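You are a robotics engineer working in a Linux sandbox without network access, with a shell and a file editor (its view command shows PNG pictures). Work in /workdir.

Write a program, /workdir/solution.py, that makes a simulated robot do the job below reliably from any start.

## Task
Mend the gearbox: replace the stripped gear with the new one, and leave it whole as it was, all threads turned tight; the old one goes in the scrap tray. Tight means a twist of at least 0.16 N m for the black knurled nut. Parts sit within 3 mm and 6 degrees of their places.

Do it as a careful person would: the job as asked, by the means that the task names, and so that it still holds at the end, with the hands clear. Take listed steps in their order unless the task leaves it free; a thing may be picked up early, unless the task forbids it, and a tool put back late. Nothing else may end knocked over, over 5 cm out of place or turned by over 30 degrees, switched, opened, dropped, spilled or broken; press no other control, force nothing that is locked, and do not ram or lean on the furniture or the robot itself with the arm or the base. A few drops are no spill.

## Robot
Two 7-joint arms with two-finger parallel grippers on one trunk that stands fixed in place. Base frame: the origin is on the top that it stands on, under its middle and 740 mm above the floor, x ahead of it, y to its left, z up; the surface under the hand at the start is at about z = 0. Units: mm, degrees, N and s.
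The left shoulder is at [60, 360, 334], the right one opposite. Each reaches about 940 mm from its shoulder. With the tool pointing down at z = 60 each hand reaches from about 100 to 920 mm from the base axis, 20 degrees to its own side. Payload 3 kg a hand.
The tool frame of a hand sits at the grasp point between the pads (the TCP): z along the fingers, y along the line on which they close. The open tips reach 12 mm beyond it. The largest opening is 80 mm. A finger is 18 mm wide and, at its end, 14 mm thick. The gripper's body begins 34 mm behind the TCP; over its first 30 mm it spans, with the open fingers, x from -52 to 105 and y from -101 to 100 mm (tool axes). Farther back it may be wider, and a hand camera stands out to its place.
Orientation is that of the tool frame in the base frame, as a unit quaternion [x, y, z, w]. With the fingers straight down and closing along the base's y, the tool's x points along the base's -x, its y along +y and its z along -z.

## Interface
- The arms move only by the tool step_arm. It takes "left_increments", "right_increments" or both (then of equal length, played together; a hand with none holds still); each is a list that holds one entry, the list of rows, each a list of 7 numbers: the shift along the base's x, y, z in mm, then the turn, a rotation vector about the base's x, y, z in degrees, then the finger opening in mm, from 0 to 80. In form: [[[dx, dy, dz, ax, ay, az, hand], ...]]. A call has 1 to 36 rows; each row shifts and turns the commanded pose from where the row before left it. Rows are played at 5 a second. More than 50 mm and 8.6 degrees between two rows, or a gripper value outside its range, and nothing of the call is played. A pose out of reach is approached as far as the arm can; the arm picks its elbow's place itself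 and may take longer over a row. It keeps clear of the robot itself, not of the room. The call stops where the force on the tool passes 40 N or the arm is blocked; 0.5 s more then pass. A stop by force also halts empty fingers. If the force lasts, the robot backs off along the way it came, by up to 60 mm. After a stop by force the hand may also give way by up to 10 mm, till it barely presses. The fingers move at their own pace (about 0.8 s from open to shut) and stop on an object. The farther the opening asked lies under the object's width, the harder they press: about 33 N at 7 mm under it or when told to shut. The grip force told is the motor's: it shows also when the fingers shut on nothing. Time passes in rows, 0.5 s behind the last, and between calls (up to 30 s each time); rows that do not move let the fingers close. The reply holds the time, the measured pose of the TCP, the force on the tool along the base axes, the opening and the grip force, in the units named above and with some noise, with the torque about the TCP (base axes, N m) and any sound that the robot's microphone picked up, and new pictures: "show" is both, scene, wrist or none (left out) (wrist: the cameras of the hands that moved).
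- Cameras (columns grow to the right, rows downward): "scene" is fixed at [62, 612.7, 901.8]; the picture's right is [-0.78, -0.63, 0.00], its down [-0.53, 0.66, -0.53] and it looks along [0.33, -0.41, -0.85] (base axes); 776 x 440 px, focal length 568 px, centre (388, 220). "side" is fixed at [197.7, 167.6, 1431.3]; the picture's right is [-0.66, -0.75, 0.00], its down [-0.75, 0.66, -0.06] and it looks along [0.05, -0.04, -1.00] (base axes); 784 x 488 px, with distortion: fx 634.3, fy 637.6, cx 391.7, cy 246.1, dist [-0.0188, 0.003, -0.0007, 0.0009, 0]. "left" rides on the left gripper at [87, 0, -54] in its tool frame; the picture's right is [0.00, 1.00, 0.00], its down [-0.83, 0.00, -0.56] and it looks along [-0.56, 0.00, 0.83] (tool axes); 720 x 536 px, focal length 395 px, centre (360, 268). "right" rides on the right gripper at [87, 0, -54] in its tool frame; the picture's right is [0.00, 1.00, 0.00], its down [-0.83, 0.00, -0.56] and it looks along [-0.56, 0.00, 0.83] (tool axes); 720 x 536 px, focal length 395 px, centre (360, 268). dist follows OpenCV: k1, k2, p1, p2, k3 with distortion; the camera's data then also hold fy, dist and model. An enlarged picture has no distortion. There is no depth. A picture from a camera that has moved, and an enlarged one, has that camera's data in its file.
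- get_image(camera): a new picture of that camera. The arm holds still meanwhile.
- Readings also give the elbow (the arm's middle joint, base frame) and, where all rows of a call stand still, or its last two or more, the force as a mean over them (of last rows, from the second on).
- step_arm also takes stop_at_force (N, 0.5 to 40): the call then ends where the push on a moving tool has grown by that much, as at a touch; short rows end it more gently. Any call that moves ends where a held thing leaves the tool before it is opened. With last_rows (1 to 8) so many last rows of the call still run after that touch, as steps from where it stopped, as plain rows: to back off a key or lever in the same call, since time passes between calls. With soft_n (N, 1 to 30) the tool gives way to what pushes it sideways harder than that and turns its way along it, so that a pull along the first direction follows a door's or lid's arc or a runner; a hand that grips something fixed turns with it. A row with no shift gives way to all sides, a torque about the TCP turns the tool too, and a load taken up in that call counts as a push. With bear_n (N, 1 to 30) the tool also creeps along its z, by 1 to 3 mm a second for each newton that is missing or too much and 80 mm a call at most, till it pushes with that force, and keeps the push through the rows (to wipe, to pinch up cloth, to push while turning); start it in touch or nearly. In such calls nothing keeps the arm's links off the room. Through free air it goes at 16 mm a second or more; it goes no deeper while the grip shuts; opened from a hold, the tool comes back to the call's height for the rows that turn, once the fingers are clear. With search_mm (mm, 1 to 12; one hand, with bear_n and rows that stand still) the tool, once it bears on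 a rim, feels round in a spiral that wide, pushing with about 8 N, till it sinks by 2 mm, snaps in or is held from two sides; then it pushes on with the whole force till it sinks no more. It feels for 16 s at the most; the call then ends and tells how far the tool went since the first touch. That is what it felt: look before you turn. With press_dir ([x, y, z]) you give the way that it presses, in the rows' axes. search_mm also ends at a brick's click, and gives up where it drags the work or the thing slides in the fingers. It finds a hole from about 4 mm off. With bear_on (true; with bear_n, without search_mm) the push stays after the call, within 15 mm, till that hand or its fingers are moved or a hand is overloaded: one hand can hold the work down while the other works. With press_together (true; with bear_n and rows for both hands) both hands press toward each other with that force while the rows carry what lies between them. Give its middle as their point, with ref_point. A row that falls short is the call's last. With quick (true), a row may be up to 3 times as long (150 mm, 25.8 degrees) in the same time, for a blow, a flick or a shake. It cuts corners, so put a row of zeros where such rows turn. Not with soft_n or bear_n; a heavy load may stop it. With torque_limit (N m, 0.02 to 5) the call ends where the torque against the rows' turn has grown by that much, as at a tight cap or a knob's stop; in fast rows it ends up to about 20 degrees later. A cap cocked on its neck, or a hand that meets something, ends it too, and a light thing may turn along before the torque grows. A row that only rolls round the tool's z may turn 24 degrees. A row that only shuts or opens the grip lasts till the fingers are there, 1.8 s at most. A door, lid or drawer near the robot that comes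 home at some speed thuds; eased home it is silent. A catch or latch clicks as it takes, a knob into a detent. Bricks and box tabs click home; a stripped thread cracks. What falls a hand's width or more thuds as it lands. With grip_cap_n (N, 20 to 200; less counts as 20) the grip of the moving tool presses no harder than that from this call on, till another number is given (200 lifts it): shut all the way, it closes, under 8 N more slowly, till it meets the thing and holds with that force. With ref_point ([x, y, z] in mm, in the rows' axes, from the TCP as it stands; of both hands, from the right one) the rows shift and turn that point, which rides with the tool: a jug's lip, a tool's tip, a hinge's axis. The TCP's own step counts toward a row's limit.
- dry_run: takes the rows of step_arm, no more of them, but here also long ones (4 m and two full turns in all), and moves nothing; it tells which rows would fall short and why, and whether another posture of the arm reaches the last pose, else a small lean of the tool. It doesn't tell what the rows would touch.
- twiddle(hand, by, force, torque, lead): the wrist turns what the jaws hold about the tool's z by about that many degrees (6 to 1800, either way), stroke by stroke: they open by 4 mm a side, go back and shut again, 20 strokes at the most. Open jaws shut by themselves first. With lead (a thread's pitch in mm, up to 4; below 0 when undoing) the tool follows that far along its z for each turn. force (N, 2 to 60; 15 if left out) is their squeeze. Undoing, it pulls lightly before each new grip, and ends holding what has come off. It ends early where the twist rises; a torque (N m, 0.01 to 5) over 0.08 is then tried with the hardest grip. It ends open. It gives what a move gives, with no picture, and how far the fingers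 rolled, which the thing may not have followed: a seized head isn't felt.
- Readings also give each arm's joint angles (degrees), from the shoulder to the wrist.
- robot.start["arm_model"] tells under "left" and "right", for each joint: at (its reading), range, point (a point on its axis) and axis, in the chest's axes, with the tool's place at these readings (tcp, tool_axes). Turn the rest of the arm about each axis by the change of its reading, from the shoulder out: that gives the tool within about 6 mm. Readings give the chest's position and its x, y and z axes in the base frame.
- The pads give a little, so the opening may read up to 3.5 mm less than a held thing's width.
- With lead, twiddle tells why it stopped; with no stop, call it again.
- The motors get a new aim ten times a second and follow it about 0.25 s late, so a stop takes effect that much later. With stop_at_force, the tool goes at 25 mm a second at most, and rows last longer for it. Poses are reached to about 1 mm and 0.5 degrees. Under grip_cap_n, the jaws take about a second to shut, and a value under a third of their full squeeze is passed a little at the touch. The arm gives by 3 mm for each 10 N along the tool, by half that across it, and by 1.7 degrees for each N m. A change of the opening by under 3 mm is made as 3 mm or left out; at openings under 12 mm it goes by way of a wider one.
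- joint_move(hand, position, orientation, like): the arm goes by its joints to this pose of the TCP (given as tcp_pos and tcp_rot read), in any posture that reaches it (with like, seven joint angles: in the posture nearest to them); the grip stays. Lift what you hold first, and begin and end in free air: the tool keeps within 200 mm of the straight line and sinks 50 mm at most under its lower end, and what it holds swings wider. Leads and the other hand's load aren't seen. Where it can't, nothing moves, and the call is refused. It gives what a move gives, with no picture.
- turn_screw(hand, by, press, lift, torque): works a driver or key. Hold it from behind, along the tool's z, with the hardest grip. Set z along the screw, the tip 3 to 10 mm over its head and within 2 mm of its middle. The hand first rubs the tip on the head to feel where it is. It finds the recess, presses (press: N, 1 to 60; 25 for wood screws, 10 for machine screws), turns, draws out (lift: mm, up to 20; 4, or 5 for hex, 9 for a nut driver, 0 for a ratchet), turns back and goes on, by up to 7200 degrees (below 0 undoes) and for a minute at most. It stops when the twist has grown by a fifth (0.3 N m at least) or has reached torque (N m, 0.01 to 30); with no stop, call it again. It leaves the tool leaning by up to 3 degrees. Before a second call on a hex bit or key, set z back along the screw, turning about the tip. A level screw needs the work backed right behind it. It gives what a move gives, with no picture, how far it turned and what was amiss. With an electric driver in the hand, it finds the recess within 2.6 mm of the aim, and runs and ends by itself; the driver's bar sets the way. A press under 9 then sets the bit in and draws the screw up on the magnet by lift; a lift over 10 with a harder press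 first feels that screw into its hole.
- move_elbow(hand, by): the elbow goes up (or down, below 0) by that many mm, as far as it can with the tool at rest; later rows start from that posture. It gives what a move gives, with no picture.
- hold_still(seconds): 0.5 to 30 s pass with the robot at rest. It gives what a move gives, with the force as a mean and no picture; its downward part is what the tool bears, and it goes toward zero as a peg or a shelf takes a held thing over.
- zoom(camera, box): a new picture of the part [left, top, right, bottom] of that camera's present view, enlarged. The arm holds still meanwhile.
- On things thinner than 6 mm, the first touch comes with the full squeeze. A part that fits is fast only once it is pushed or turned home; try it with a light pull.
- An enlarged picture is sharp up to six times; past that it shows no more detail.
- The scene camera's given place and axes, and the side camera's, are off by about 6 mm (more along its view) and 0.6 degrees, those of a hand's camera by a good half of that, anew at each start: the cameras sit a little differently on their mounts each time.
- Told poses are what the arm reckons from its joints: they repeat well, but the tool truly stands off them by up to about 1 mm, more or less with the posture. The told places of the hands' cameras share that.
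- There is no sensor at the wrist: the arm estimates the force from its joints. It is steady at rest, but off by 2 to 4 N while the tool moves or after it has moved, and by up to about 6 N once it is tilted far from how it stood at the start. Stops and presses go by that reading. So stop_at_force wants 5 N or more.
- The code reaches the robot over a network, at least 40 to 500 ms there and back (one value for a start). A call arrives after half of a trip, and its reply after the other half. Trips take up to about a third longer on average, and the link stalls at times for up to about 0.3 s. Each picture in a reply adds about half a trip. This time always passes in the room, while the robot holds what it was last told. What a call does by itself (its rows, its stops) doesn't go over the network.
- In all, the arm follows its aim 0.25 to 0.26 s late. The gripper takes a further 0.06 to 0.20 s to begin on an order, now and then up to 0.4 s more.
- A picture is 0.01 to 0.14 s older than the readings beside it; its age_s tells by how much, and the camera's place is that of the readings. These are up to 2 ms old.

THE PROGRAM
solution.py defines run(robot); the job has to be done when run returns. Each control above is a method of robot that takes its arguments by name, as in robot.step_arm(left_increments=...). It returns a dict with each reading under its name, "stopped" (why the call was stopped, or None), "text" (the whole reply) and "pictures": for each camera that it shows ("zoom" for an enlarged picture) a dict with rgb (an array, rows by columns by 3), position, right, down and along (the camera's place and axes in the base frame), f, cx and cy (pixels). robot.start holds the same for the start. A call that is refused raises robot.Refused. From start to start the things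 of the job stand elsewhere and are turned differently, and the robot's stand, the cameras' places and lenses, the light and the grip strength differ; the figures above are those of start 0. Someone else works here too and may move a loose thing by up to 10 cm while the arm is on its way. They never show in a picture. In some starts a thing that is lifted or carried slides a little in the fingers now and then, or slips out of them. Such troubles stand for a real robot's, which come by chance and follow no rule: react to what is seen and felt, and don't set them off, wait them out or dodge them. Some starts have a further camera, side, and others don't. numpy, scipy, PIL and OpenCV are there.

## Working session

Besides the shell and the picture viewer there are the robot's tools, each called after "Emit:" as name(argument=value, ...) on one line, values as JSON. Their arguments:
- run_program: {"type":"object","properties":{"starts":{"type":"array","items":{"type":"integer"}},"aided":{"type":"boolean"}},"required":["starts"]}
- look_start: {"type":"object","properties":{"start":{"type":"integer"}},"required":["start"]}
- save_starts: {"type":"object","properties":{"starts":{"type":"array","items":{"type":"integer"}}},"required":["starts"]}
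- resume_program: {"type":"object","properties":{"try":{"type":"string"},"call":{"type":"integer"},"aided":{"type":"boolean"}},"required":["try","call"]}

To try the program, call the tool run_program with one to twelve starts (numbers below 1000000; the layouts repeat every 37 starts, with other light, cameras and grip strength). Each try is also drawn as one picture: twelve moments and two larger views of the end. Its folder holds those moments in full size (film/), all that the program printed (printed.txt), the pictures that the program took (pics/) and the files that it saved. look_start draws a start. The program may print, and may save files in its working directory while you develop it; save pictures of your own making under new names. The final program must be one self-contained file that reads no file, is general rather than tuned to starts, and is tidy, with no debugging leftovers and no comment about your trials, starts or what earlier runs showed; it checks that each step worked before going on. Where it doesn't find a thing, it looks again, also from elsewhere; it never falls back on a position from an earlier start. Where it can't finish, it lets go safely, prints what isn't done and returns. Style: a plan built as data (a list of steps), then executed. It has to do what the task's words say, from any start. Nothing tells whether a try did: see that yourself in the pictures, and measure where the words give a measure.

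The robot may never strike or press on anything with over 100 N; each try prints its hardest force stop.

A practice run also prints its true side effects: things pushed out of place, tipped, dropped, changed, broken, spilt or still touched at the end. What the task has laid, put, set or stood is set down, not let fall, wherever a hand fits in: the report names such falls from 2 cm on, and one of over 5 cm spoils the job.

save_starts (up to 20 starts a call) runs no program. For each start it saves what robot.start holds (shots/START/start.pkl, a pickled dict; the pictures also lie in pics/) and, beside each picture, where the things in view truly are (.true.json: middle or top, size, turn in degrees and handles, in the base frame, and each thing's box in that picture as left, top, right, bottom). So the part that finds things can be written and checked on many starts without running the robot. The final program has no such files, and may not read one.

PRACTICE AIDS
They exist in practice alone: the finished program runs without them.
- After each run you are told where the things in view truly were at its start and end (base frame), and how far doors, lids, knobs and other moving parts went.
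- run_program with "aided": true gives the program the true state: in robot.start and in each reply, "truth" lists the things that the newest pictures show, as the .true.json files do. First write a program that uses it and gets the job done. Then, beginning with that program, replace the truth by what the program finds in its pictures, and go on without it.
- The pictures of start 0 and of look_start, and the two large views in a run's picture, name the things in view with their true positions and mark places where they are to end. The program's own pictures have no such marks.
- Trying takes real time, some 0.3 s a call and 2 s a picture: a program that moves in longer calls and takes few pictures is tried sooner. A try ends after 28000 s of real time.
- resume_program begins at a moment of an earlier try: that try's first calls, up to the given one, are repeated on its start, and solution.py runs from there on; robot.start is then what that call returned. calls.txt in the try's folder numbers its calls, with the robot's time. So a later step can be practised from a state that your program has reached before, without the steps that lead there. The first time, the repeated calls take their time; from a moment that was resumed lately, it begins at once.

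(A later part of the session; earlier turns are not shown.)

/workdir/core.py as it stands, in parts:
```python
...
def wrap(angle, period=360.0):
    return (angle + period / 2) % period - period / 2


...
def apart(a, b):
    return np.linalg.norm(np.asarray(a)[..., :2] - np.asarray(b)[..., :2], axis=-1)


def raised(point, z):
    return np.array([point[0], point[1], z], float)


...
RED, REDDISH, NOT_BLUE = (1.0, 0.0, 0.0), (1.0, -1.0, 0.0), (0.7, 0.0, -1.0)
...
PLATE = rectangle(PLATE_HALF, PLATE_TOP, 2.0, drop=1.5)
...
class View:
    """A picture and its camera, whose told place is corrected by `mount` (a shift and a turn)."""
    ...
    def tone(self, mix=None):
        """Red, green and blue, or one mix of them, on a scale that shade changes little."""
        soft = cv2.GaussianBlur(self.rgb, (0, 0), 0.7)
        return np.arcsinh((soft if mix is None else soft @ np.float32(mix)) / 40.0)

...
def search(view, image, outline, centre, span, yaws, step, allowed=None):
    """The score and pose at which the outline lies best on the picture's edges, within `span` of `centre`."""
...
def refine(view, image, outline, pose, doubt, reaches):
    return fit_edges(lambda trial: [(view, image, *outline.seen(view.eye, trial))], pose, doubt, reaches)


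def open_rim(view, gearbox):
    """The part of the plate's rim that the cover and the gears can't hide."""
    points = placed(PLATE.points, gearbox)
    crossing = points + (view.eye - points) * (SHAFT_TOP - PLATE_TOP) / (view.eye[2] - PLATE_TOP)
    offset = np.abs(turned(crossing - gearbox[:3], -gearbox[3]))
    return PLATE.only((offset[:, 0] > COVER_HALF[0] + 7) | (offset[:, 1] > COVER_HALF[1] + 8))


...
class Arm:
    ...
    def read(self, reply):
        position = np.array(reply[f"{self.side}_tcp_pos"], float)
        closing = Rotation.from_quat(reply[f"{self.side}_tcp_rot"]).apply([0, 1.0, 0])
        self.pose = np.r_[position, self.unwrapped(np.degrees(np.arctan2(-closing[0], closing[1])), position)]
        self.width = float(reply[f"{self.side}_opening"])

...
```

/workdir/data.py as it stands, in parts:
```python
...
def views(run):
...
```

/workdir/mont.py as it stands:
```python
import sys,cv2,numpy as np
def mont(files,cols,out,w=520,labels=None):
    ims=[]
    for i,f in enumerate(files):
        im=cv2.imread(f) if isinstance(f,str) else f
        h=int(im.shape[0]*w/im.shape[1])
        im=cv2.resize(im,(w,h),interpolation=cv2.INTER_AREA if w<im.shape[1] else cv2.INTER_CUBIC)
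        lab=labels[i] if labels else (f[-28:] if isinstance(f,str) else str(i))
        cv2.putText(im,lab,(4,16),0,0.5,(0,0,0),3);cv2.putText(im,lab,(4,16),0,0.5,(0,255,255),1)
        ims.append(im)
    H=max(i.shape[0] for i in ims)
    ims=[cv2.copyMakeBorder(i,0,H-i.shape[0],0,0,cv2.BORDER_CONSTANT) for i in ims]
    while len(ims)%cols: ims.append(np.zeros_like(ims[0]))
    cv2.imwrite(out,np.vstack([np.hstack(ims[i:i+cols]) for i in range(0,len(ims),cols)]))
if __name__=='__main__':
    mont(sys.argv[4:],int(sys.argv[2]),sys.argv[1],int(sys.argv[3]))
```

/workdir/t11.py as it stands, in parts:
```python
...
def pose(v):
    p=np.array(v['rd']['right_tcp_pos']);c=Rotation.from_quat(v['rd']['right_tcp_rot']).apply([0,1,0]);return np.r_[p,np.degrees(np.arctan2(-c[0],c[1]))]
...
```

```bash
cd /workdir && sed -n 421,820p p2_job.py
```

```text
            span = BOARD_HALF[1] + 60, BOARD_HALF[0] + 40
            best.append(glimpse(view, part, raised(self.board, BOARD_TOP), span, self.open_ground(part, view, tried)))
            if best[-1][0] > 0.6:
                break
        return max(best, key=lambda result: result[0])[1]

    def close_on(self, part, pose, grasp):
        """Goes down round the part and grips it."""
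        arm, hold, goal = grasp.arm, grasp.hold, grasp.tcp(pose[:3])
        above = raised(goal, pose[2] + part.shape.height + FINGER_TIP + 8)
        arm.opening = hold.opening
        arm.move(raised(goal, min(arm.pose[2], TRAVEL_Z)), grasp.yaw)
        if arm.move(above, step=5.0, touch=11.0):
            raise Trouble(f"something is in the way to the {part.name}")
        if arm.move(goal, grasp.yaw, step=2.0, touch=8.0):
            if arm.pose[2] - goal[2] > 4.5:
                raise Trouble(f"the fingers didn't get round the {part.name}")
            arm.lift(0.8)
        arm.grip(0)
        self.load, self.grasp, self.held = part, grasp, relative(arm.pose, pose) * [1, 0, 1, 1]
        if abs(arm.width - hold.width) > 3:
            raise Trouble(f"the fingers missed the {part.name}")
        self.held_seen = self.see_load(arm.look()) if hold is part.shape.hold else None

    def see_load(self, view):
        return relative(self.arm.pose, sight(view, self.load, compose(self.arm.pose, self.held), True)[1])

    def draw_off(self, part):
        """Lifts the held part off its pin; tells whether it came."""
        arm, start = self.arm, self.arm.pose[:3]
        clear = part.pin_top + 4 - self.held[2]
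        if arm.move(raised(start, clear), step=2.5, touch=9.0):
            arm.move(start, step=2.5, touch=12.0)
            return False
        del self.mounted[part]
        return True

    def take(self, part):
        """Ends with the part in a hand, at travelling height."""
        if self.load is part:
            return
        if part in self.mounted:
            self.look_at_gearbox()
            grasp = Grasp(self.worker, self.heading() + part.shape.hold_phase, 0.0, part.shape.hold)
            self.close_on(part, seat_of(part, self.gearbox, self.mounted[part]), grasp)
            if not self.draw_off(part):
                self.release()
                raise Trouble(f"the {part.name} doesn't come off")
        else:
            grasp = self.find(part)
            self.failed_grasps.append(grasp)
            self.close_on(part, self.loose[part], grasp)
            self.failed_grasps.clear()
            del self.loose[part]
        self.arm.rise(TRAVEL_Z)

    def has_slipped(self):
        return self.arm.width < self.grasp.hold.width - 3

    def release(self):
        """Opens the hand a little."""
        arm, part = self.arm, self.load
        if self.has_slipped():
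            raise Trouble(f"the {part.name} slipped out")
        self.load = None
        arm.grip(NUT_LOOSE if part.shape is NUT else arm.width + 8)

    def strain(self, part, spots, grasp):
        """How awkward it is to hold the part at these spots: without limit where it can't be done."""
        pose, room = (grasp.tcp(spots), grasp.yaw, grasp.pitch), self.clearance(part, spots, grasp)
        cost = 4 * np.maximum(25 - room, 0) + 8 * np.maximum(14 - room, 0) + grasp.arm.stretch(*pose)
        return np.where(grasp.arm.reaches(*pose) & (room > 6), cost, np.inf)

    def best_spot(self, part, source, giver, twist, taker, kept_free):
        """The cost, place and yaw for leaving a part that sits in the hand of `giver` with that twist."""
        shape, yaws = part.shape, self.board[3] + np.arange(0, 360, 15.0)
        spots = placed(level_grid(BOARD_TOP * UP, (43, 15), 8.0).reshape(-1, 3), self.board)
        lying = [Block(self.tray[:3], self.tray[3], TRAY_HALF), Block(self.gearbox[:3], self.gearbox[3], PLATE_HALF)]
        lying += [Block(pose[:3], pose[3], other.shape.half) for other, pose in self.loose.items()] + kept_free
        taking = np.array([self.strain(part, spots, Grasp(taker, yaw, 0.0, shape.hold)) for yaw in yaws])
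        best = np.inf, None, None
        for yaw in yaws:
            body = Block(spots, yaw if part is COVER else self.board[3], shape.half)
            gap = np.min([body.gap(block) for block in lying], axis=0)
            corners = [spots + turned([x * shape.half[0], y * shape.half[1], 0], body.yaw) for x in (-1, 1) for y in (-1, 1)]
            inset = -np.max([self.board_gap(corner) for corner in corners], axis=0)
            proper = np.abs(self.seat_twist(part, np.r_[0, 0, 0, yaw + twist], yaws)) < 20
            cost = self.strain(part, spots, replace(giver, yaw=yaw)) + taking[proper].min(axis=0)
            cost += 4 * np.maximum(35 - gap, 0) + 4 * np.maximum(25 - inset, 0) + 0.15 * apart(spots, self.gearbox)
            cost += 0.2 * np.abs(giver.arm.unwrapped(yaw, spots) - giver.yaw) + 0.2 * apart(spots, source)
            cost[(gap < 15) | (inset < 3)] = np.inf
            if cost.min() < best[0]:
                best = cost.min(), spots[np.argmin(cost)], yaw
        return best

    def free_spot(self, taker):
        """Where and with which yaw the hand can leave its load for `taker`, sparing the room that the cover needs."""
        arm, part, spared = self.arm, self.load, []
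        if COVER in self.mounted:
            _, foot, yaw = self.best_spot(COVER, self.gearbox, Grasp(self.worker, self.heading(), 0.0, LID.hold),
                                          self.gearbox[3] - self.heading(), self.worker, self.bad_spots)
            spared = [] if foot is None else [Block(foot, yaw, COVER_HALF)]
        for kept_free in self.bad_spots + spared, self.bad_spots:
            _, foot, yaw = self.best_spot(part, arm.pose, replace(self.grasp, yaw=arm.pose[3]), self.held[3], taker, kept_free)
            if foot is not None:
                return foot, yaw
        raise Trouble(f"there is no room for the {part.name}")

    def set_down(self, foot, yaw):
        """Lowers the load till it stands there, lets go and draws back."""
        arm, part = self.arm, self.load
        goal = foot - turned(self.held[:3], yaw)
        self.go_over(raised(goal, TRAVEL_Z), yaw, arm.pitch)
        if not arm.move(goal + 9 * UP, step=5.0, touch=11.0):
            arm.move(goal - 6 * UP, step=1.0, touch=7.0)
        if not -3.5 < arm.pose[2] - goal[2] < LONGEST_SLIDE:
            self.bad_spots.append(Block(foot, yaw, part.shape.half))
            raise Trouble(f"the {part.name} found no firm stand")
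        arm.lift(1.2)
        pose = compose(arm.pose, self.held)
        self.loose[part] = np.r_[raised(pose, foot[2]), pose[3]]
        self.release()
        arm.rise(TRAVEL_Z)

    def take_upright(self, part, taker):
        """Ends with the part upright in that arm's hand, if need be by way of a free spot on the board."""
        for _ in range(3):
            self.take(part)
            proper = abs(self.seat_twist(part, self.held, 0.0)) < 20
            if self.arm is taker and self.grasp.hold is part.shape.hold and proper:
                return
            self.set_down(*self.free_spot(taker))
        raise Trouble(f"the {part.name} can't be taken upright")

    # -- the steps

    def bring_within_reach(self, part):
        """Moves a part that the worker can't take upright where it lies."""
        grasp = self.choose_grasp(part) if self.load is None else None
        if grasp is None or grasp.arm is not self.worker or grasp.hold is not part.shape.hold:
            self.take(part)
            self.set_down(*self.free_spot(self.worker))

    def put_aside(self, part):
        if part not in self.loose:
            self.take(part)
            self.set_down(*self.free_spot(self.worker))

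    def tray_spot(self, part, arm):
        """The best room, place and yaw with which that arm can set the part into the tray."""
        options = [(-np.inf, None, None)]
        for yaw in self.tray[3] + np.arange(0, 360, 7.5):
            spots = placed(level_grid(TRAY_FLOOR * UP, (5, 5), 4.0).reshape(-1, 3), self.tray)
            room = np.minimum(self.clearance(part, spots, Grasp(arm, yaw, 0.0, part.shape.hold)), 9.0)
            room = np.where(arm.reaches(spots, yaw), room - apart(spots, self.tray) / 10, -np.inf)
            room -= abs(arm.unwrapped(yaw, self.tray) - arm.easiest_yaw(self.tray)) / 100
            options.append((room.max(), spots[np.argmax(room)], yaw))
        return max(options, key=lambda option: option[0])

    def discard(self, part):
        """Sets the part down in the tray, with the other arm if the worker has no room there."""
        arm = self.worker if self.tray_spot(part, self.worker)[0] > 1 else self.other(self.worker)
        self.take_upright(part, arm)
        for _ in range(4):
            room, foot, yaw = self.tray_spot(part, arm)
            if room < -3:
                raise Trouble("the hand has no room at the tray")
            self.go_over(raised(foot, TRAVEL_Z), yaw)
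            pose = self.sight_tray(arm.look(), self.tray, 130)
            if pose is None:
                arm.lift(130)
                pose = self.sight_tray(arm.look(), self.tray, 200)
            if pose is None:
                break
            moved, self.tray = apart(pose, self.tray), pose
            if moved < 20:
                self.set_down(*self.tray_spot(part, arm)[1:])
                return
        raise Trouble("the tray isn't in sight")

    def fit(self, part):
        """Lowers the part over its pin till it sits, feeling for the pin and for the gaps between the teeth."""
        rise = THREAD_LENGTH if part.shape is NUT else 0.0
        if self.mounted.get(part, np.inf) <= rise:
            return
        self.take_upright(part, self.worker)
        arm, seen = self.worker, self.see_load(self.look_at_gearbox())
        if apart(seen, self.held_seen) > SLIDE:
            self.set_down(*self.free_spot(arm))
            raise Trouble(f"the {part.name} slid in the fingers")
        seat = seat_of(part, self.gearbox, rise)
        yaw = self.heading() + wrap(seat[3] - self.held[3] - self.heading(), part.shape.period)
        goal = seat[:3] - turned(self.held[:3], yaw)
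        above = goal + (part.pin_top + 2.5 - seat[2]) * UP
        shifts = [turned([radius, 0, 0], yaw + angle) for radius, angles in FEELING for angle in angles]
        twists = [0.0, 4.0, -4.0, 8.0, 2.0, -2.0]
        arm.move(raised(goal, arm.pose[2]), yaw)
        if arm.move(above + 6 * UP, step=5.0, touch=11.0):
            raise Trouble(f"something is in the way of the {part.name}")
        arm.move(above + 3 * UP, yaw)
        while True:
            arm.lift(goal[2] - 4 - arm.pose[2], step=1.5, touch=9.0)
            short = arm.pose[2] - goal[2]
            if short < part.shape.play:
                break
            on_teeth = part.shape in GEARS and short < (ON_TEETH + part.pin_top - seat[2]) / 2
            (twists if on_teeth else shifts).pop(0)
            if not (shifts and twists):
                raise Trouble(f"the {part.name} doesn't go on")
            if on_teeth:
                arm.lift(2.5)
                arm.move(arm.pose[:3], yaw + twists[0])
            else:
                arm.lift(4.5, step=3.0)
                arm.move(raised(goal + shifts[0], arm.pose[2]), yaw + twists[0])
        arm.lift(0.6)
        self.mounted[part] = rise
        self.release()
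        arm.rise(TRAVEL_Z)
        if part is COVER:
            self.check_height(part)

    def grip_nut(self, nut, way):
        """Grips a nut on its stud for a half turn that way, the fingers clear of the hub at both ends."""
        self.look_at_gearbox()
        pose = seat_of(nut, self.gearbox, np.clip(self.mounted[nut], 0, THREAD_LENGTH))
        yaws = pose[3] + NUT.hold_phase + np.arange(-720, 720, NUT.period)
        yaw = min(yaws[np.abs(wrap(yaws - pose[3], 180)) < 46],
                  key=lambda start: abs(start + 90 * way - self.worker.easiest_yaw(pose)))
        self.close_on(nut, pose, Grasp(self.worker, yaw, 0.0, NUT.hold))
        return yaw

    def turn_nut(self, nut, by):
        """Turns the held nut, following its thread."""
        self.arm.play(self.arm.rows(by / 360 * THREAD_PITCH * UP, by, turn_step=22.5))
        self.mounted[nut] += by / 360 * THREAD_PITCH

    def regrip_nut(self, nut, start):
        """After a half turn from `start`: lets go, swings the fingers back above the hub and grips again."""
        arm = self.arm
        z = nut.seat_z + np.clip(self.mounted[nut], 0, THREAD_LENGTH) + NUT.hold.height
        axis = raised((start + arm.pose) / 2, z)
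        arm.opening = NUT_LOOSE
        rows = arm.rows() + arm.rows((HUB_TOP + FINGER_TIP + 3 - arm.pose[2]) * UP)
        arm.opening = NUT.hold.opening - 2
        arm.play(rows + arm.rows() + arm.rows(turn=start[3] - arm.pose[3], turn_step=23.0))
        arm.move(axis, start[3], step=5.0)
        arm.grip(0, NUT_SQUEEZE)
        if abs(arm.width - NUT.hold.width) > 3:
            raise Trouble(f"the fingers missed the {nut.name}")

    def unscrew(self, nut):
        """Turns the nut till it is free and lifts it off."""
        if nut not in self.mounted:
            return
        yaw = self.grip_nut(nut, 1)
        while self.mounted[nut] < 2 * THREAD_LENGTH:
            start = np.r_[self.arm.pose[:3], yaw]
            self.turn_nut(nut, 180.0)
            if self.mounted[nut] > THREAD_LENGTH + 0.6 and self.draw_off(nut):
                self.arm.rise(TRAVEL_Z)
                return
            self.regrip_nut(nut, start)
        raise Trouble(f"the {nut.name} doesn't come off")

    def twist_till_slipping(self, nut):
        """Up to half a turn by half lobes. Tells whether the nut stood still three times while the fingers went on."""
        phases = [self.see_load(self.arm.look())[3]]
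        for _ in range(12):
            self.turn_nut(nut, -NUT.period / 2)
            phases.append(self.see_load(self.arm.look())[3])
            if len(phases) > 3 and np.all(np.abs(wrap(np.diff(phases[-4:]), NUT.period)) > NUT.period / 4):
                return True
        return False

    def tighten(self, nut):
        """Runs the nut down and twists it on till the fingers slip round it."""
        self.fit(nut)
        yaw = self.grip_nut(nut, -1)
        for _ in range(int(2 * THREAD_LENGTH / THREAD_PITCH) + 8):
            start = np.r_[self.arm.pose[:3], yaw]
            if self.mounted[nut] > THREAD_PITCH / 2:
                self.turn_nut(nut, -180.0)
            elif self.twist_till_slipping(nut):
                self.release()
                self.check_height(nut)
                return
            self.regrip_nut(nut, start)
        raise Trouble(f"the {nut.name} doesn't get tight")

    def check_height(self, part):
        """Feels with shut fingers whether the part's top is as low as it should be."""
        arm = self.arm
        top = seat_of(part, self.gearbox)[:3] + (part.shape.height + FINGER_TIP) * UP
        arm.rise(top[2] + 16)
        arm.move(top + 16 * UP)
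        arm.grip(0)
        if not arm.move(top + 7 * UP, step=1.5, touch=8.0):
            arm.move(top - 6 * UP, step=0.7, touch=8.0)
        high = arm.pose[2] - top[2]
        arm.rise(TRAVEL_Z)
        if not -3.0 < high < 2.0:
            self.mounted[part] = max(high, 0.1) if part is COVER else 0.0
            raise Trouble(f"the {part.name} doesn't sit right")

    def inspect(self):
        """Checks from above that the gearbox stands there and that the stripped gear lies in the tray."""
        self.look_at_gearbox()
        arm = self.use(self.right)
        for position, yaw in OVERVIEWS:
            arm.swing(position, yaw, 15.0)
            view = arm.look()
            tray = self.sight_tray(view, self.tray, 130)
            if tray is not None and glimpse(view, OLD_GEAR, raised(tray, TRAY_FLOOR), 34)[0] > 0.5:
                return
        raise Trouble("the stripped gear doesn't show in the tray")

    # -- when a step fails

    def locate(self, part):
        """Looks for a part that the hand has lost: on its pin if the hand was there, else all over the board."""
        at_pin = apart(self.arm.pose, seat_of(part, self.gearbox)) < 12
        rise = self.mounted.pop(part, THREAD_LENGTH if part.shape is NUT else 0.0)
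        self.loose[part] = np.r_[raised(self.arm.pose, BOARD_TOP), 0.0]
        if at_pin:
            view, seat = self.look_at_gearbox(), seat_of(part, self.gearbox, rise)
            score, pose = sight(view, part, seat, True)
            if score > GOOD_SCORE:
                del self.loose[part]
                self.mounted[part] = ON_TEETH if part.shape in GEARS and apart(pose, seat) > 4 else rise
                return
        self.loose[part] = self.scan(part, [])

    def recover(self):
        """Lets go of what isn't carried, brings the hand clear and looks for what it has lost."""
        arm, part = self.arm, self.load
        lost = part and self.has_slipped()
        if lost or part in self.mounted or part in self.loose:
            self.load = None
        if self.load is None and arm.opening < arm.width - 1:
            arm.grip(arm.width + 4)
        arm.rise(TRAVEL_Z)
        if lost:
            self.locate(part)

    def attempt(self, action, *parts):
        for left in reversed(range(TRIES)):
            try:
                return getattr(self, action)(*parts)
            except Trouble:
                if not left:
                    raise
                with suppress(Trouble):
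                    self.recover()

    def withdraw(self):
        """Sets down what is still held and takes both hands away."""
        self.recover()
        if self.load:
            self.set_down(*self.free_spot(self.arm))
        self.arm.rest()


PLAN = [
    ("survey",),
    ("bring_within_reach", NEW_GEAR),
    ("unscrew", OUTPUT_NUT), ("put_aside", OUTPUT_NUT),
    ("unscrew", MOTOR_NUT), ("put_aside", MOTOR_NUT),
    ("put_aside", COVER), ("put_aside", YELLOW_GEAR), ("put_aside", GREEN_GEAR),
    ("discard", OLD_GEAR),
    ("fit", NEW_GEAR), ("fit", GREEN_GEAR), ("fit", YELLOW_GEAR), ("fit", COVER),
    ("fit", MOTOR_NUT), ("tighten", MOTOR_NUT),
    ("fit", OUTPUT_NUT), ("tighten", OUTPUT_NUT),
    ("inspect",),
]


def describe(step):
    return " ".join([step[0].replace("_", " ")] + [f"the {part.name}" for part in step[1:]])


def run(robot):
    job = Job(robot)
    for number, step in enumerate(PLAN):
        try:
            job.attempt(*step)
        except (Trouble, robot.Refused) as trouble:
            print(f"Stopped: {trouble}. Not done: {'; '.join(map(describe, PLAN[number:]))}.")
            break
    else:
        print("The gearbox is mended and the stripped gear is in the tray.")
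    try:
        job.withdraw()
    except (Trouble, robot.Refused) as trouble:
        print(f"The hands aren't clear: {trouble}.")
```

```bash
cd /workdir && cat t37.py data.py dev.py; ls runs | tail -30; head -80 runs/032_start8/trace.txt
```

```text
from data import *
from core import *
from mont import mont
ims=[];lab=[]
for run,idx in ('031_start103',(280,282,284,288)),('031_start108',(278,280,282,284)),('031_start111',(6,12,14,22)):
    V,_=views(run)
    for v in V:
        if v['i'] in idx:
            w=View(v['pic'],np.zeros(6));g=[t for t in v['truth'] if t['name']=='gearbox frame'][0];P=np.r_[g['centre'][:2],0,g['yaw']]
            image=w.tone(RED);sc,pose=max((search(w,image,PLATE,raised(P,z),18,P[3]+np.arange(-3,3.1),1.5) for z in np.arange(-12,13,4.)),key=lambda r:r[0])
            rim=open_rim(w,pose);pose,m=refine(w,image,rim,pose,[3,3,3,2],[5,3,2]);ends=np.abs(rim.normals[:,0])>.5
            im=cv2.cvtColor(np.uint8(w.rgb),cv2.COLOR_RGB2BGR)
            for p,k in zip(w.project(rim.seen(w.eye,pose)[0]),m): cv2.circle(im,tuple(int(x) for x in p),1,(0,255,0) if k else (0,0,255),-1)
            ims.append(im);lab.append('%s %d sc%.2f e%d/%d s%d'%(run[-3:],v['i'],sc,(m&ends).sum(),ends.sum(),(m&~ends).sum()))
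mont(ims,4,'v/m.png',480,lab)
import sys,glob,pickle,numpy as np
from lib0 import readlog
def views(run):
    "list of (index, side, picture dict, truth, last readings)"
    L=readlog(f'/workdir/runs/{run}/log.pkl');out=[];last=L[0][2]
    for i,(n,kw,rep) in enumerate(L):
        if 'right_tcp_pos' in rep or 'left_tcp_pos' in rep: last={**last,**rep}
        if i==0: continue
        for cam,p in rep.get('pictures',{}).items():
            out.append(dict(i=i,cam=cam,pic=p,truth=rep.get('truth'),rd=last,kw=kw))
    return out,L[0][2]
S21=[0,3,4,5,10,13,14,21,24,26,33,36]
# development wrapper: logs every reply (log.pkl) and traces the program (trace.txt)
import sys,time,functools,traceback,pickle
sys.path.insert(0,'/workdir')
import numpy as np
from lib0 import Log,extra
np.set_printoptions(precision=1,suppress=True,linewidth=200)
class TLog(Log):
    def __init__(s,robot):
        super().__init__(robot);s.t=robot.start['t'];s.tr=open('trace.txt','w');s.depth=0;s.truth=None
    def say(s,*a): print('%4d %6.1f'%(s.n,s.t),' '*s.depth,*a,file=s.tr,flush=True)
    def __getattr__(s,name):
        def call(**kw):
            try: rep=getattr(s.r,name)(**kw)
            except s.Refused as e: s.say('REFUSED',name,kw.get('position'),e);raise
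            s.n+=1;pickle.dump((name,kw,rep),s.f);s.f.flush();s.t=rep.get('t',s.t)
            if rep.get('truth'): s.truth=rep['truth']
            if name!='get_image':
                h=kw.get('hand') or ('left' if 'left_increments' in kw else 'right')
                rows=kw.get(h+'_increments');d=np.sum(rows[0],0)[[0,1,2,5]] if rows else ''
                lim={k:v for k,v in kw.items() if k in('stop_at_force','torque_limit','bear_n')}
                s.say('.',h[0],name[:4],d,*lim.values(),'p',rep[h+'_tcp_pos'],'F',rep[h+'_ft_force'],'Mz',rep[h+'_moment'][2],'op',rep[h+'_opening'],
                      np.array(rep[h+'_joint angles']).round().astype(int) if name=='joint_move' else '',(rep['stopped'] or '')[-60:],extra(rep)[:200])
            return rep
        return call
def show(v,core):
    if isinstance(v,core.Part): return v.name
    if isinstance(v,core.Arm): return v.side
    if isinstance(v,core.Grasp): return '<%s y%.0f p%.0f h%g/%g>'%(v.arm.side,v.yaw,v.pitch,v.hold.height,v.hold.ahead)
    if isinstance(v,(tuple,list)): return '('+', '.join(show(x,core) for x in v)+')'
    if isinstance(v,np.ndarray): return str(v) if v.size<12 else '..'
    if isinstance(v,float): return '%.2f'%v
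    if isinstance(v,(int,str,bool,np.bool_)) or v is None: return str(v)
    return '..'
QUIET={'on_board','board_gap','obstacles','clearance','stud_reach','heading','other','use','open_ground','seat_twist','strain','best_spot','go_over','attempt','tray_spot','in_tray','ground','has_slipped','see_load','turn_nut'}
def instrument(core,robot):
    L=TLog(robot)
    def wrapf(f,name,method):
        @functools.wraps(f)
        def g(*a,**k):
            args=' '.join(show(x,core) for x in a[1:] if show(x,core)!='..')
            if method: L.say(name,args)
            L.depth+=1
            try: r=f(*a,**k)
            except core.Trouble as e:
                if not getattr(e,'told',0): L.say('TROUBLE in',name,':',e);e.told=1;print('%d t%.0f %s: %s'%(L.n,L.t,name,str(e)[:70]))
                raise
            finally: L.depth-=1
            if r is not None or not method: L.say(name,'' if method else args,'->',show(r,core))
            return r
        return g
    for n,f in list(vars(core.Job).items()):
        if callable(f) and not n.startswith('_') and n not in QUIET and not isinstance(f,staticmethod): setattr(core.Job,n,wrapf(f,n,True))
    for n in('sight_gearbox','fit_mount','glimpse','sight'): setattr(core,n,wrapf(getattr(core,n),n,False))
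    return L
def main(robot,entry=None):
    import core,shutil
    shutil.copy('/workdir/core.py','core_used.txt')
    L=instrument(core,robot);t=time.time()
    try: (entry or core.run)(L)
    except Exception: L.say(traceback.format_exc());print(traceback.format_exc()[-600:])
    print('real %.0f s'%(time.time()-t))
027_start60
027_start63
027_start74
027_start76
027_start80
027_start88
028_start3
028_start32
029_start4
030_start4
031_start100
031_start101
031_start102
031_start103
031_start104
031_start105
031_start106
031_start107
031_start108
031_start109
031_start110
031_start111
032_start12
032_start18
032_start20
032_start21
032_start3
032_start32
032_start34
032_start8
   0    0.0  survey 
   1    2.7   . l join  p [379.5, 600.4, 450.1] F [-0.3, 1.2, -2.4] Mz 0.11 op 80.1 [-36 -29  -1 130   0  79 -37]  
   2    5.8   . r join  p [329.5, 50.5, 519.7] F [1.1, -1.6, 2.2] Mz -0.1 op 80.1 [ 69  -6 -16  96  10  98  54]  
   3    5.8   read_overview 
   3    5.8    glimpse new gear [338.  10.  12.] (200.00, 410.00) -> (0.86, [262.  60.  12.   0.])
   3    5.8   read_overview  -> True
   3    5.8  unscrew nut at the output end
   3    5.8   grip_nut nut at the output end 1
   3    5.8    look_at_gearbox 
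   4   10.8     . r join  p [340.3, -350.5, 699.7] F [2.8, -0.3, -0.4] Mz -0.08 op 80.1 [  2 -32   0  93   0 120   2]  
   4   10.8     measure_camera left
   5   14.6      . l join  p [380.5, -77.9, 299.9] F [-1.7, 1.1, -2.3] Mz 0.17 op 80.1 [ 54   8   2 111  -8  74 -28]  
   6   14.6      sight_gearbox [380.5 -77.5   0.  272. ] 18 3 [-12.  -8.  -4.   0.   4.   8.  12.] -> [383.9 -76.2  -3.5 273.4]
   7   18.6      . l join  p [384.3, -76.5, 230.1] F [-1.1, -1.7, -0.4] Mz 0.13 op 80.1 [  45    7    8  126   -1   47 -122]  
   8   18.6      sight_gearbox [383.9 -76.2  -0.  273.4] 18 3 [-12.  -8.  -4.   0.   4.   8.  12.] -> None
   8   18.6      sight_gearbox [383.9 -76.2  -0.  273.4] 130 45 [-8.  0.  8.] -> None
   9   28.0      . l join  p [384.3, -76.3, 229.9] F [-0.4, 0.0, -0.2] Mz 0.13 op 80.1 [ 52   7   1 126   0  47  57]  
  10   28.0      sight_gearbox [383.9 -76.2  -0.  273.4] 18 3 [-12.  -8.  -4.   0.   4.   8.  12.] -> None
  10   28.0      sight_gearbox [383.9 -76.2  -0.  273.4] 130 45 [-8.  0.  8.] -> None
  11   35.4      . l join  p [452.9, -52.3, 230.2] F [0.3, -1.5, -0.8] Mz 0.24 op 80.1 [ 46  11   1 121   0  49 -40]  
  12   35.4      sight_gearbox [383.9 -76.2  -0.  273.4] 18 3 [-12.  -8.  -4.   0.   4.   8.  12.] -> [383.9 -77.3  -3.8 273.3]
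  13   37.8      . l join  p [313.1, -61.3, 229.8] F [-0.2, -0.2, -0.1] Mz 0.2 op 80.1 [ 52  -1   7 137   0  44 -28]  
  14   37.8      sight_gearbox [383.9 -77.3  -0.  273.3] 18 3 [-12.  -8.  -4.   0.   4.   8.  12.] -> [383.6 -77.9  -4.3 273.3]
  15   40.1      . l join  p [380.9, -32.6, 214.8] F [-3.1, 0.8, -1.0] Mz 0.33 op 80.1 [ 47   3   4 134   0  43 -36]  
  16   40.1      sight_gearbox [383.6 -77.9  -0.  273.3] 18 3 [-12.  -8.  -4.   0.   4.   8.  12.] -> [383.9 -78.2  -4.3 273.3]
  16   40.1      fit_mount ([383.9 -76.2  -3.5 273.4], [383.9 -77.3  -3.8 273.3], [383.6 -77.9  -4.3 273.3], [383.9 -78.2  -4.3 273.3]) True -> ([15.7  2.8 -3.5 -0.1 -0.1  0.1], [399.2 -78.    0.  273.2], 0.87)
  17   42.7     . l step [ 15.9   0.6 -30.2  -0. ] p [396.4, -32.0, 184.6] F [-2.1, -2.4, 1.2] Mz 0.27 op 80.1   
  18   42.7     sight_gearbox [399.2 -78.    0.  273.2] 8 3 -> [399.1 -78.2   0.  273.2]
  18   42.7    look_at_gearbox  -> ..
  18   42.7    close_on nut at the output end [ 403.7 -161.1  124.   273.2] <left y-248 p0 h16/0>
  19   48.6     . l step [   7.9 -128.1    0.  -161.1] p [405.5, -160.6, 184.6] F [0.2, 0.5, -1.6] Mz 0.13 op 40.0   
  20   50.8     . l step [ -1.8  -0.5 -24.6   0. ] 11.0 p [403.0, -161.1, 160.3] F [1.5, 1.3, 0.8] Mz 0.28 op 40.0   
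  21   53.1     . l step [  0.7   0.  -20.3  -0.3] 8.0 p [404.1, -160.9, 152.4] F [-2.6, 1.8, 2.2] Mz 0.24 op 40.0  ose now lies on the row's line, as far along as the tool got 
  21   53.1     TROUBLE in close_on : the fingers didn't get round the nut at the output end
  21   53.1  recover 
  22   54.6   . l step [ 0.   0.  32.6  0. ] p [403.6, -161.0, 184.4] F [-1.7, -0.4, -1.0] Mz 0.05 op 40.0   
  22   54.6  unscrew nut at the output end
  22   54.6   grip_nut nut at the output end 1
  22   54.6    look_at_gearbox 
  23   56.1     . l step [ 0.   0.  30.6  0. ] p [403.9, -160.1, 215.3] F [-0.8, -0.7, -3.0] Mz 0.17 op 40.0   
  24   60.7     . l join  p [396.3, -33.1, 214.7] F [0.1, -0.8, 0.2] Mz 0.16 op 40.0 [ 42   4   8 132  -1  44 -36]  
  25   62.1     . l step [  0.3  -0.2 -29.7  -0.2] p [396.6, -33.6, 185.4] F [-1.7, -1.1, 0.6] Mz 0.23 op 40.0   
  26   62.1     sight_gearbox [399.1 -78.2   0.  273.2] 8 3 -> [399.3 -78.5   0.  273.2]
  26   62.1    look_at_gearbox  -> ..
  26   62.1    close_on nut at the output end [ 404.  -161.4  124.   273.2] <left y-248 p0 h16/0>
  27   68.1     . l step [   7.8 -126.8   -0.3 -160.5] p [405.1, -159.4, 184.9] F [-0.1, 1.6, -0.4] Mz 0.2 op 40.0   
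  28   70.4     . l step [ -1.1  -2.  -24.9   0. ] 11.0 p [404.5, -161.1, 159.7] F [-1.3, -1.8, 1.4] Mz 0.15 op 40.0   
  29   72.6     . l step [ -0.5  -0.3 -19.7  -0.3] 8.0 p [403.7, -161.5, 152.3] F [0.3, 0.0, 0.8] Mz 0.22 op 40.0  ose now lies on the row's line, as far along as the tool got 
  29   72.6     TROUBLE in close_on : the fingers didn't get round the nut at the output end
  29   72.6  recover 
  30   74.1   . l step [ 0.   0.  32.7  0. ] p [403.6, -161.5, 184.7] F [-1.7, 0.6, -2.6] Mz 0.11 op 40.0   
  30   74.1  unscrew nut at the output end
  30   74.1   grip_nut nut at the output end 1
  30   74.1    look_at_gearbox 
  31   75.6     . l step [ 0.   0.  30.3  0. ] p [403.3, -161.0, 215.4] F [-0.6, -1.7, -0.4] Mz 0.12 op 40.0   
  32   80.1     . l join  p [396.9, -33.4, 215.1] F [-0.6, -1.9, -1.0] Mz 0.07 op 40.0 [ 44   4   6 132   0  44 -37]  
  33   81.6     . l step [ -0.2  -0.2 -30.1   0. ] p [396.9, -33.7, 184.9] F [-0.6, 0.4, 0.7] Mz 0.06 op 40.0   
  34   81.6     sight_gearbox [399.3 -78.5   0.  273.2] 8 3 -> [399.1 -78.    0.  273.2]
  34   81.6    look_at_gearbox  -> ..
  34   81.6    close_on nut at the output end [ 403.8 -160.9  124.   273.2] <left y-248 p0 h16/0>
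  35   87.5     . l step [   7.7 -126.7    0.  -160.8] p [405.4, -159.9, 184.7] F [-0.6, -0.4, -0.5] Mz 0.24 op 40.0   
  36   89.6     . l step [ -1.6  -1.  -24.7   0. ] 11.0 p [403.4, -160.7, 160.3] F [-0.8, -1.3, 1.5] Mz 0.2 op 40.0   
  37   92.3     . l step [  0.4  -0.2 -20.3  -0. ] 8.0 p [403.5, -161.1, 152.0] F [-1.7, -0.4, 2.2] Mz 0.19 op 40.0  ose now lies on the row's line, as far along as the tool got 
  37   92.3     TROUBLE in close_on : the fingers didn't get round the nut at the output end
  37   92.3  recover 
  38   93.8   . l step [ 0.  0. 33.  0.] p [403.8, -160.7, 185.0] F [0.1, -0.7, -2.1] Mz 0.1 op 40.0   
  38   93.8  unscrew nut at the output end
  38   93.8   grip_nut nut at the output end 1
  38   93.8    look_at_gearbox 
  39   95.1     . l step [ 0.  0. 30.  0.] p [403.3, -160.5, 215.0] F [-1.0, 0.3, -0.4] Mz 0.04 op 40.0   
  40   99.6     . l join  p [396.7, -32.7, 214.8] F [-1.5, -0.4, -0.2] Mz 0.11 op 40.0 [ 41   4   9 132  -1  43 -37]  
  41  100.9     . l step [ -0.1  -0.4 -29.8  -0.1] p [396.1, -33.4, 185.3] F [-0.8, -0.1, 0.2] Mz 0.24 op 40.0   
  42  100.9     sight_gearbox [399.1 -78.    0.  273.2] 8 3 -> [399.3 -78.1   0.  273.2]
  42  100.9    look_at_gearbox  -> ..
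  42  100.9    close_on nut at the output end [ 404.  -161.   124.   273.2] <left y-248 p0 h16/0>
  43  106.9     . l step [   8.3 -126.8   -0.4 -161. ] p [404.9, -159.7, 184.7] F [-1.4, 1.6, -0.8] Mz 0.16 op 40.0   
  44  109.1     . l step [ -0.9  -1.3 -24.7   0. ] 11.0 p [403.6, -160.8, 160.8] F [0.2, 1.6, -1.1] Mz 0.23 op 40.0   
  45  111.5     . l step [  0.4  -0.2 -20.8   0. ] 8.0 p [404.0, -160.8, 152.5] F [-2.4, -0.5, 2.5] Mz 0.19 op 40.0  ose now lies on the row's line, as far along as the tool got 
  45  111.5     TROUBLE in close_on : the fingers didn't get round the nut at the output end
  45  111.5  recover 
```

```bash
cd /workdir && cat > t38.py <<'E'
import re,os,sys
from data import *
from core import *
from multiprocessing import Pool
def one(run):
    try: V,_=views(run)
    except Exception: return []
    tr=open(f'runs/{run}/trace.txt').read().splitlines()
    idx={}
    for l in tr:
        m=re.match(r'\s*(\d+)\s+\S+\s+sight_gearbox \[(.*?)\] 18 3',l)
        if m: idx[int(m[1])]=np.array(m[2].split(),float)
    out=[]
    for v in V:
        if v['i'] in idx and len(out)<12:
            w=View(v['pic'],np.zeros(6));g=[t for t in v['truth'] if t['name']=='gearbox frame']
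            if not g: continue
            P=idx[v['i']];T=np.r_[g[0]['centre'][:2],0,g[0]['yaw']]
            image=w.tone(RED);sc,pose=max((search(w,image,PLATE,raised(P,z),18,P[3]+np.arange(-3,3.1),1.5) for z in np.arange(-12,13,4.)),key=lambda r:r[0])
            rim=open_rim(w,pose);pose,m=refine(w,image,rim,pose,[3,3,3,2],[5,3,2]);ends=np.abs(rim.normals[:,0])>.5
            pitch=np.degrees(np.arccos(-w.axes[2][2]))
            out.append((run,v['i'],v['cam'],round(sc,2),int((m&ends).sum()),int((m&~ends).sum()),round(float(apart(pose,T)),1),round(float(wrap(pose[3]-T[3],180)),1),round(pitch),round(w.eye[2])))
    return out
if __name__=='__main__':
    runs=[r for r in sorted(os.listdir('runs')) if r[:3] in('027','031','032')]
    with Pool(2) as p: R=sum(p.map(one,runs),[])
    pickle.dump(R,open('cal_counts.pkl','wb'))
    print(len(R))
    for r in sorted(R,key=lambda r:r[5])[:25]: print(r)
    print()
    for r in sorted(R,key=lambda r:r[4])[:25]: print(r)
    print()
    for r in sorted(R,key=lambda r:-r[6])[:8]: print(r)
E
time python3 t38.py
```

```text
313
('031_start106', 9, 'right', 0.75, 42, 54, 4.2, -0.0, 34, 282)
('032_start21', 7, 'right', 0.72, 42, 72, 8.9, 0.0, 34, 283)
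('027_start60', 7, 'right', 0.76, 39, 77, 6.5, -1.0, 34, 283)
('031_start100', 8, 'left', 0.73, 40, 81, 1.2, -0.7, 34, 284)
('031_start105', 10, 'left', 0.69, 42, 81, 6.2, -0.2, 34, 284)
('032_start20', 19, 'right', 0.73, 40, 81, 1.9, -0.8, 34, 282)
('027_start63', 8, 'left', 0.74, 42, 83, 4.0, -0.2, 34, 284)
('031_start109', 13, 'right', 0.82, 36, 84, 1.2, 0.4, 34, 282)
('027_start53', 10, 'left', 0.76, 40, 86, 1.7, 0.2, 34, 283)
('027_start58', 9, 'right', 0.68, 44, 86, 6.8, 0.0, 34, 280)
('027_start80', 34, 'right', 0.72, 42, 86, 1.3, 0.1, 34, 282)
('027_start57', 9, 'right', 0.75, 42, 87, 5.8, -0.4, 34, 283)
('032_start34', 25, 'right', 0.84, 36, 87, 7.6, 0.6, 34, 282)
('027_start53', 8, 'left', 0.78, 40, 88, 2.2, 0.2, 34, 284)
('027_start57', 7, 'right', 0.69, 42, 88, 4.2, -0.5, 34, 283)
('032_start20', 7, 'right', 0.73, 40, 88, 1.9, -0.7, 34, 282)
('032_start8', 8, 'left', 0.75, 40, 88, 1.3, 0.4, 34, 283)
('027_start58', 7, 'right', 0.72, 42, 89, 6.7, -0.2, 34, 281)
('027_start80', 36, 'right', 0.78, 42, 89, 2.2, 0.1, 34, 282)
('031_start100', 10, 'left', 0.74, 40, 89, 1.6, -0.6, 34, 284)
('031_start103', 7, 'right', 0.76, 40, 89, 0.5, 0.0, 34, 282)
('031_start107', 8, 'left', 0.78, 42, 90, 7.4, 0.1, 34, 284)
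('032_start21', 9, 'right', 0.67, 44, 90, 9.9, -0.0, 34, 283)
('027_start55', 7, 'right', 0.62, 39, 91, 5.0, -0.3, 34, 282)
('031_start102', 8, 'left', 0.79, 40, 91, 3.6, -0.1, 34, 283)

('027_start55', 11, 'right', 0.71, 17, 100, 3.4, -0.1, 34, 282)
('031_start108', 11, 'right', 0.57, 17, 99, 5.6, -0.4, 34, 283)
('031_start103', 288, 'left', 0.76, 18, 176, 1.5, -0.3, 6, 327)
('031_start108', 282, 'left', 0.83, 18, 200, 2.8, 0.1, 4, 340)
('031_start111', 12, 'left', 0.59, 18, 164, 5.2, -0.4, 6, 328)
('031_start111', 22, 'left', 0.59, 18, 163, 5.1, -0.4, 6, 327)
('031_start103', 280, 'left', 0.83, 19, 200, 1.7, -0.3, 4, 360)
('031_start103', 284, 'left', 0.83, 19, 200, 2.3, -0.4, 4, 340)
('031_start108', 278, 'left', 0.82, 19, 200, 2.0, 0.1, 4, 360)
('031_start111', 14, 'left', 0.68, 19, 178, 5.3, -0.4, 6, 327)
('027_start74', 12, 'left', 0.55, 20, 172, 2.5, -0.1, 6, 327)
('027_start76', 12, 'left', 0.61, 20, 169, 2.6, -0.0, 6, 327)
('031_start108', 286, 'left', 0.79, 20, 184, 1.6, 0.2, 6, 327)
('027_start53', 36, 'right', 0.68, 21, 192, 5.0, 0.2, 6, 326)
('027_start80', 12, 'left', 0.58, 21, 170, 6.0, -0.2, 6, 326)
('031_start103', 346, 'left', 0.83, 21, 200, 1.8, -0.2, 4, 360)
('027_start59', 12, 'left', 0.65, 23, 190, 0.9, -0.8, 6, 326)
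('031_start110', 12, 'left', 0.59, 23, 166, 1.0, -0.0, 6, 327)
('031_start108', 13, 'right', 0.68, 24, 100, 4.1, -0.3, 34, 282)
('027_start55', 13, 'right', 0.76, 25, 100, 2.5, 0.1, 34, 282)
('027_start59', 10, 'left', 0.76, 25, 200, 0.9, -0.8, 4, 340)
('031_start104', 249, 'left', 0.74, 26, 192, 3.6, 0.0, 6, 326)
('031_start108', 284, 'left', 0.76, 26, 199, 2.2, 0.0, 6, 327)
('031_start111', 24, 'left', 0.67, 26, 177, 5.2, -0.4, 6, 326)
('027_start80', 32, 'right', 0.81, 27, 200, 2.1, 0.1, 19, 373)

('032_start21', 5, 'right', 0.84, 29, 200, 9.9, 0.2, 19, 373)
('032_start21', 9, 'right', 0.67, 44, 90, 9.9, -0.0, 34, 283)
('032_start21', 21, 'right', 0.68, 44, 100, 9.8, 0.1, 34, 282)
('032_start21', 17, 'right', 0.8, 36, 200, 9.6, 0.1, 19, 373)
('032_start21', 13, 'right', 0.77, 36, 99, 9.3, 0.2, 34, 282)
('032_start21', 27, 'right', 0.84, 55, 200, 9.3, 0.0, 34, 268)
('032_start21', 15, 'right', 0.85, 41, 200, 9.2, 0.0, 34, 268)
('032_start21', 25, 'right', 0.76, 36, 99, 9.1, 0.2, 34, 283)
real	0m34.902s
user	1m4.:00s
sys	0m1.467s
```

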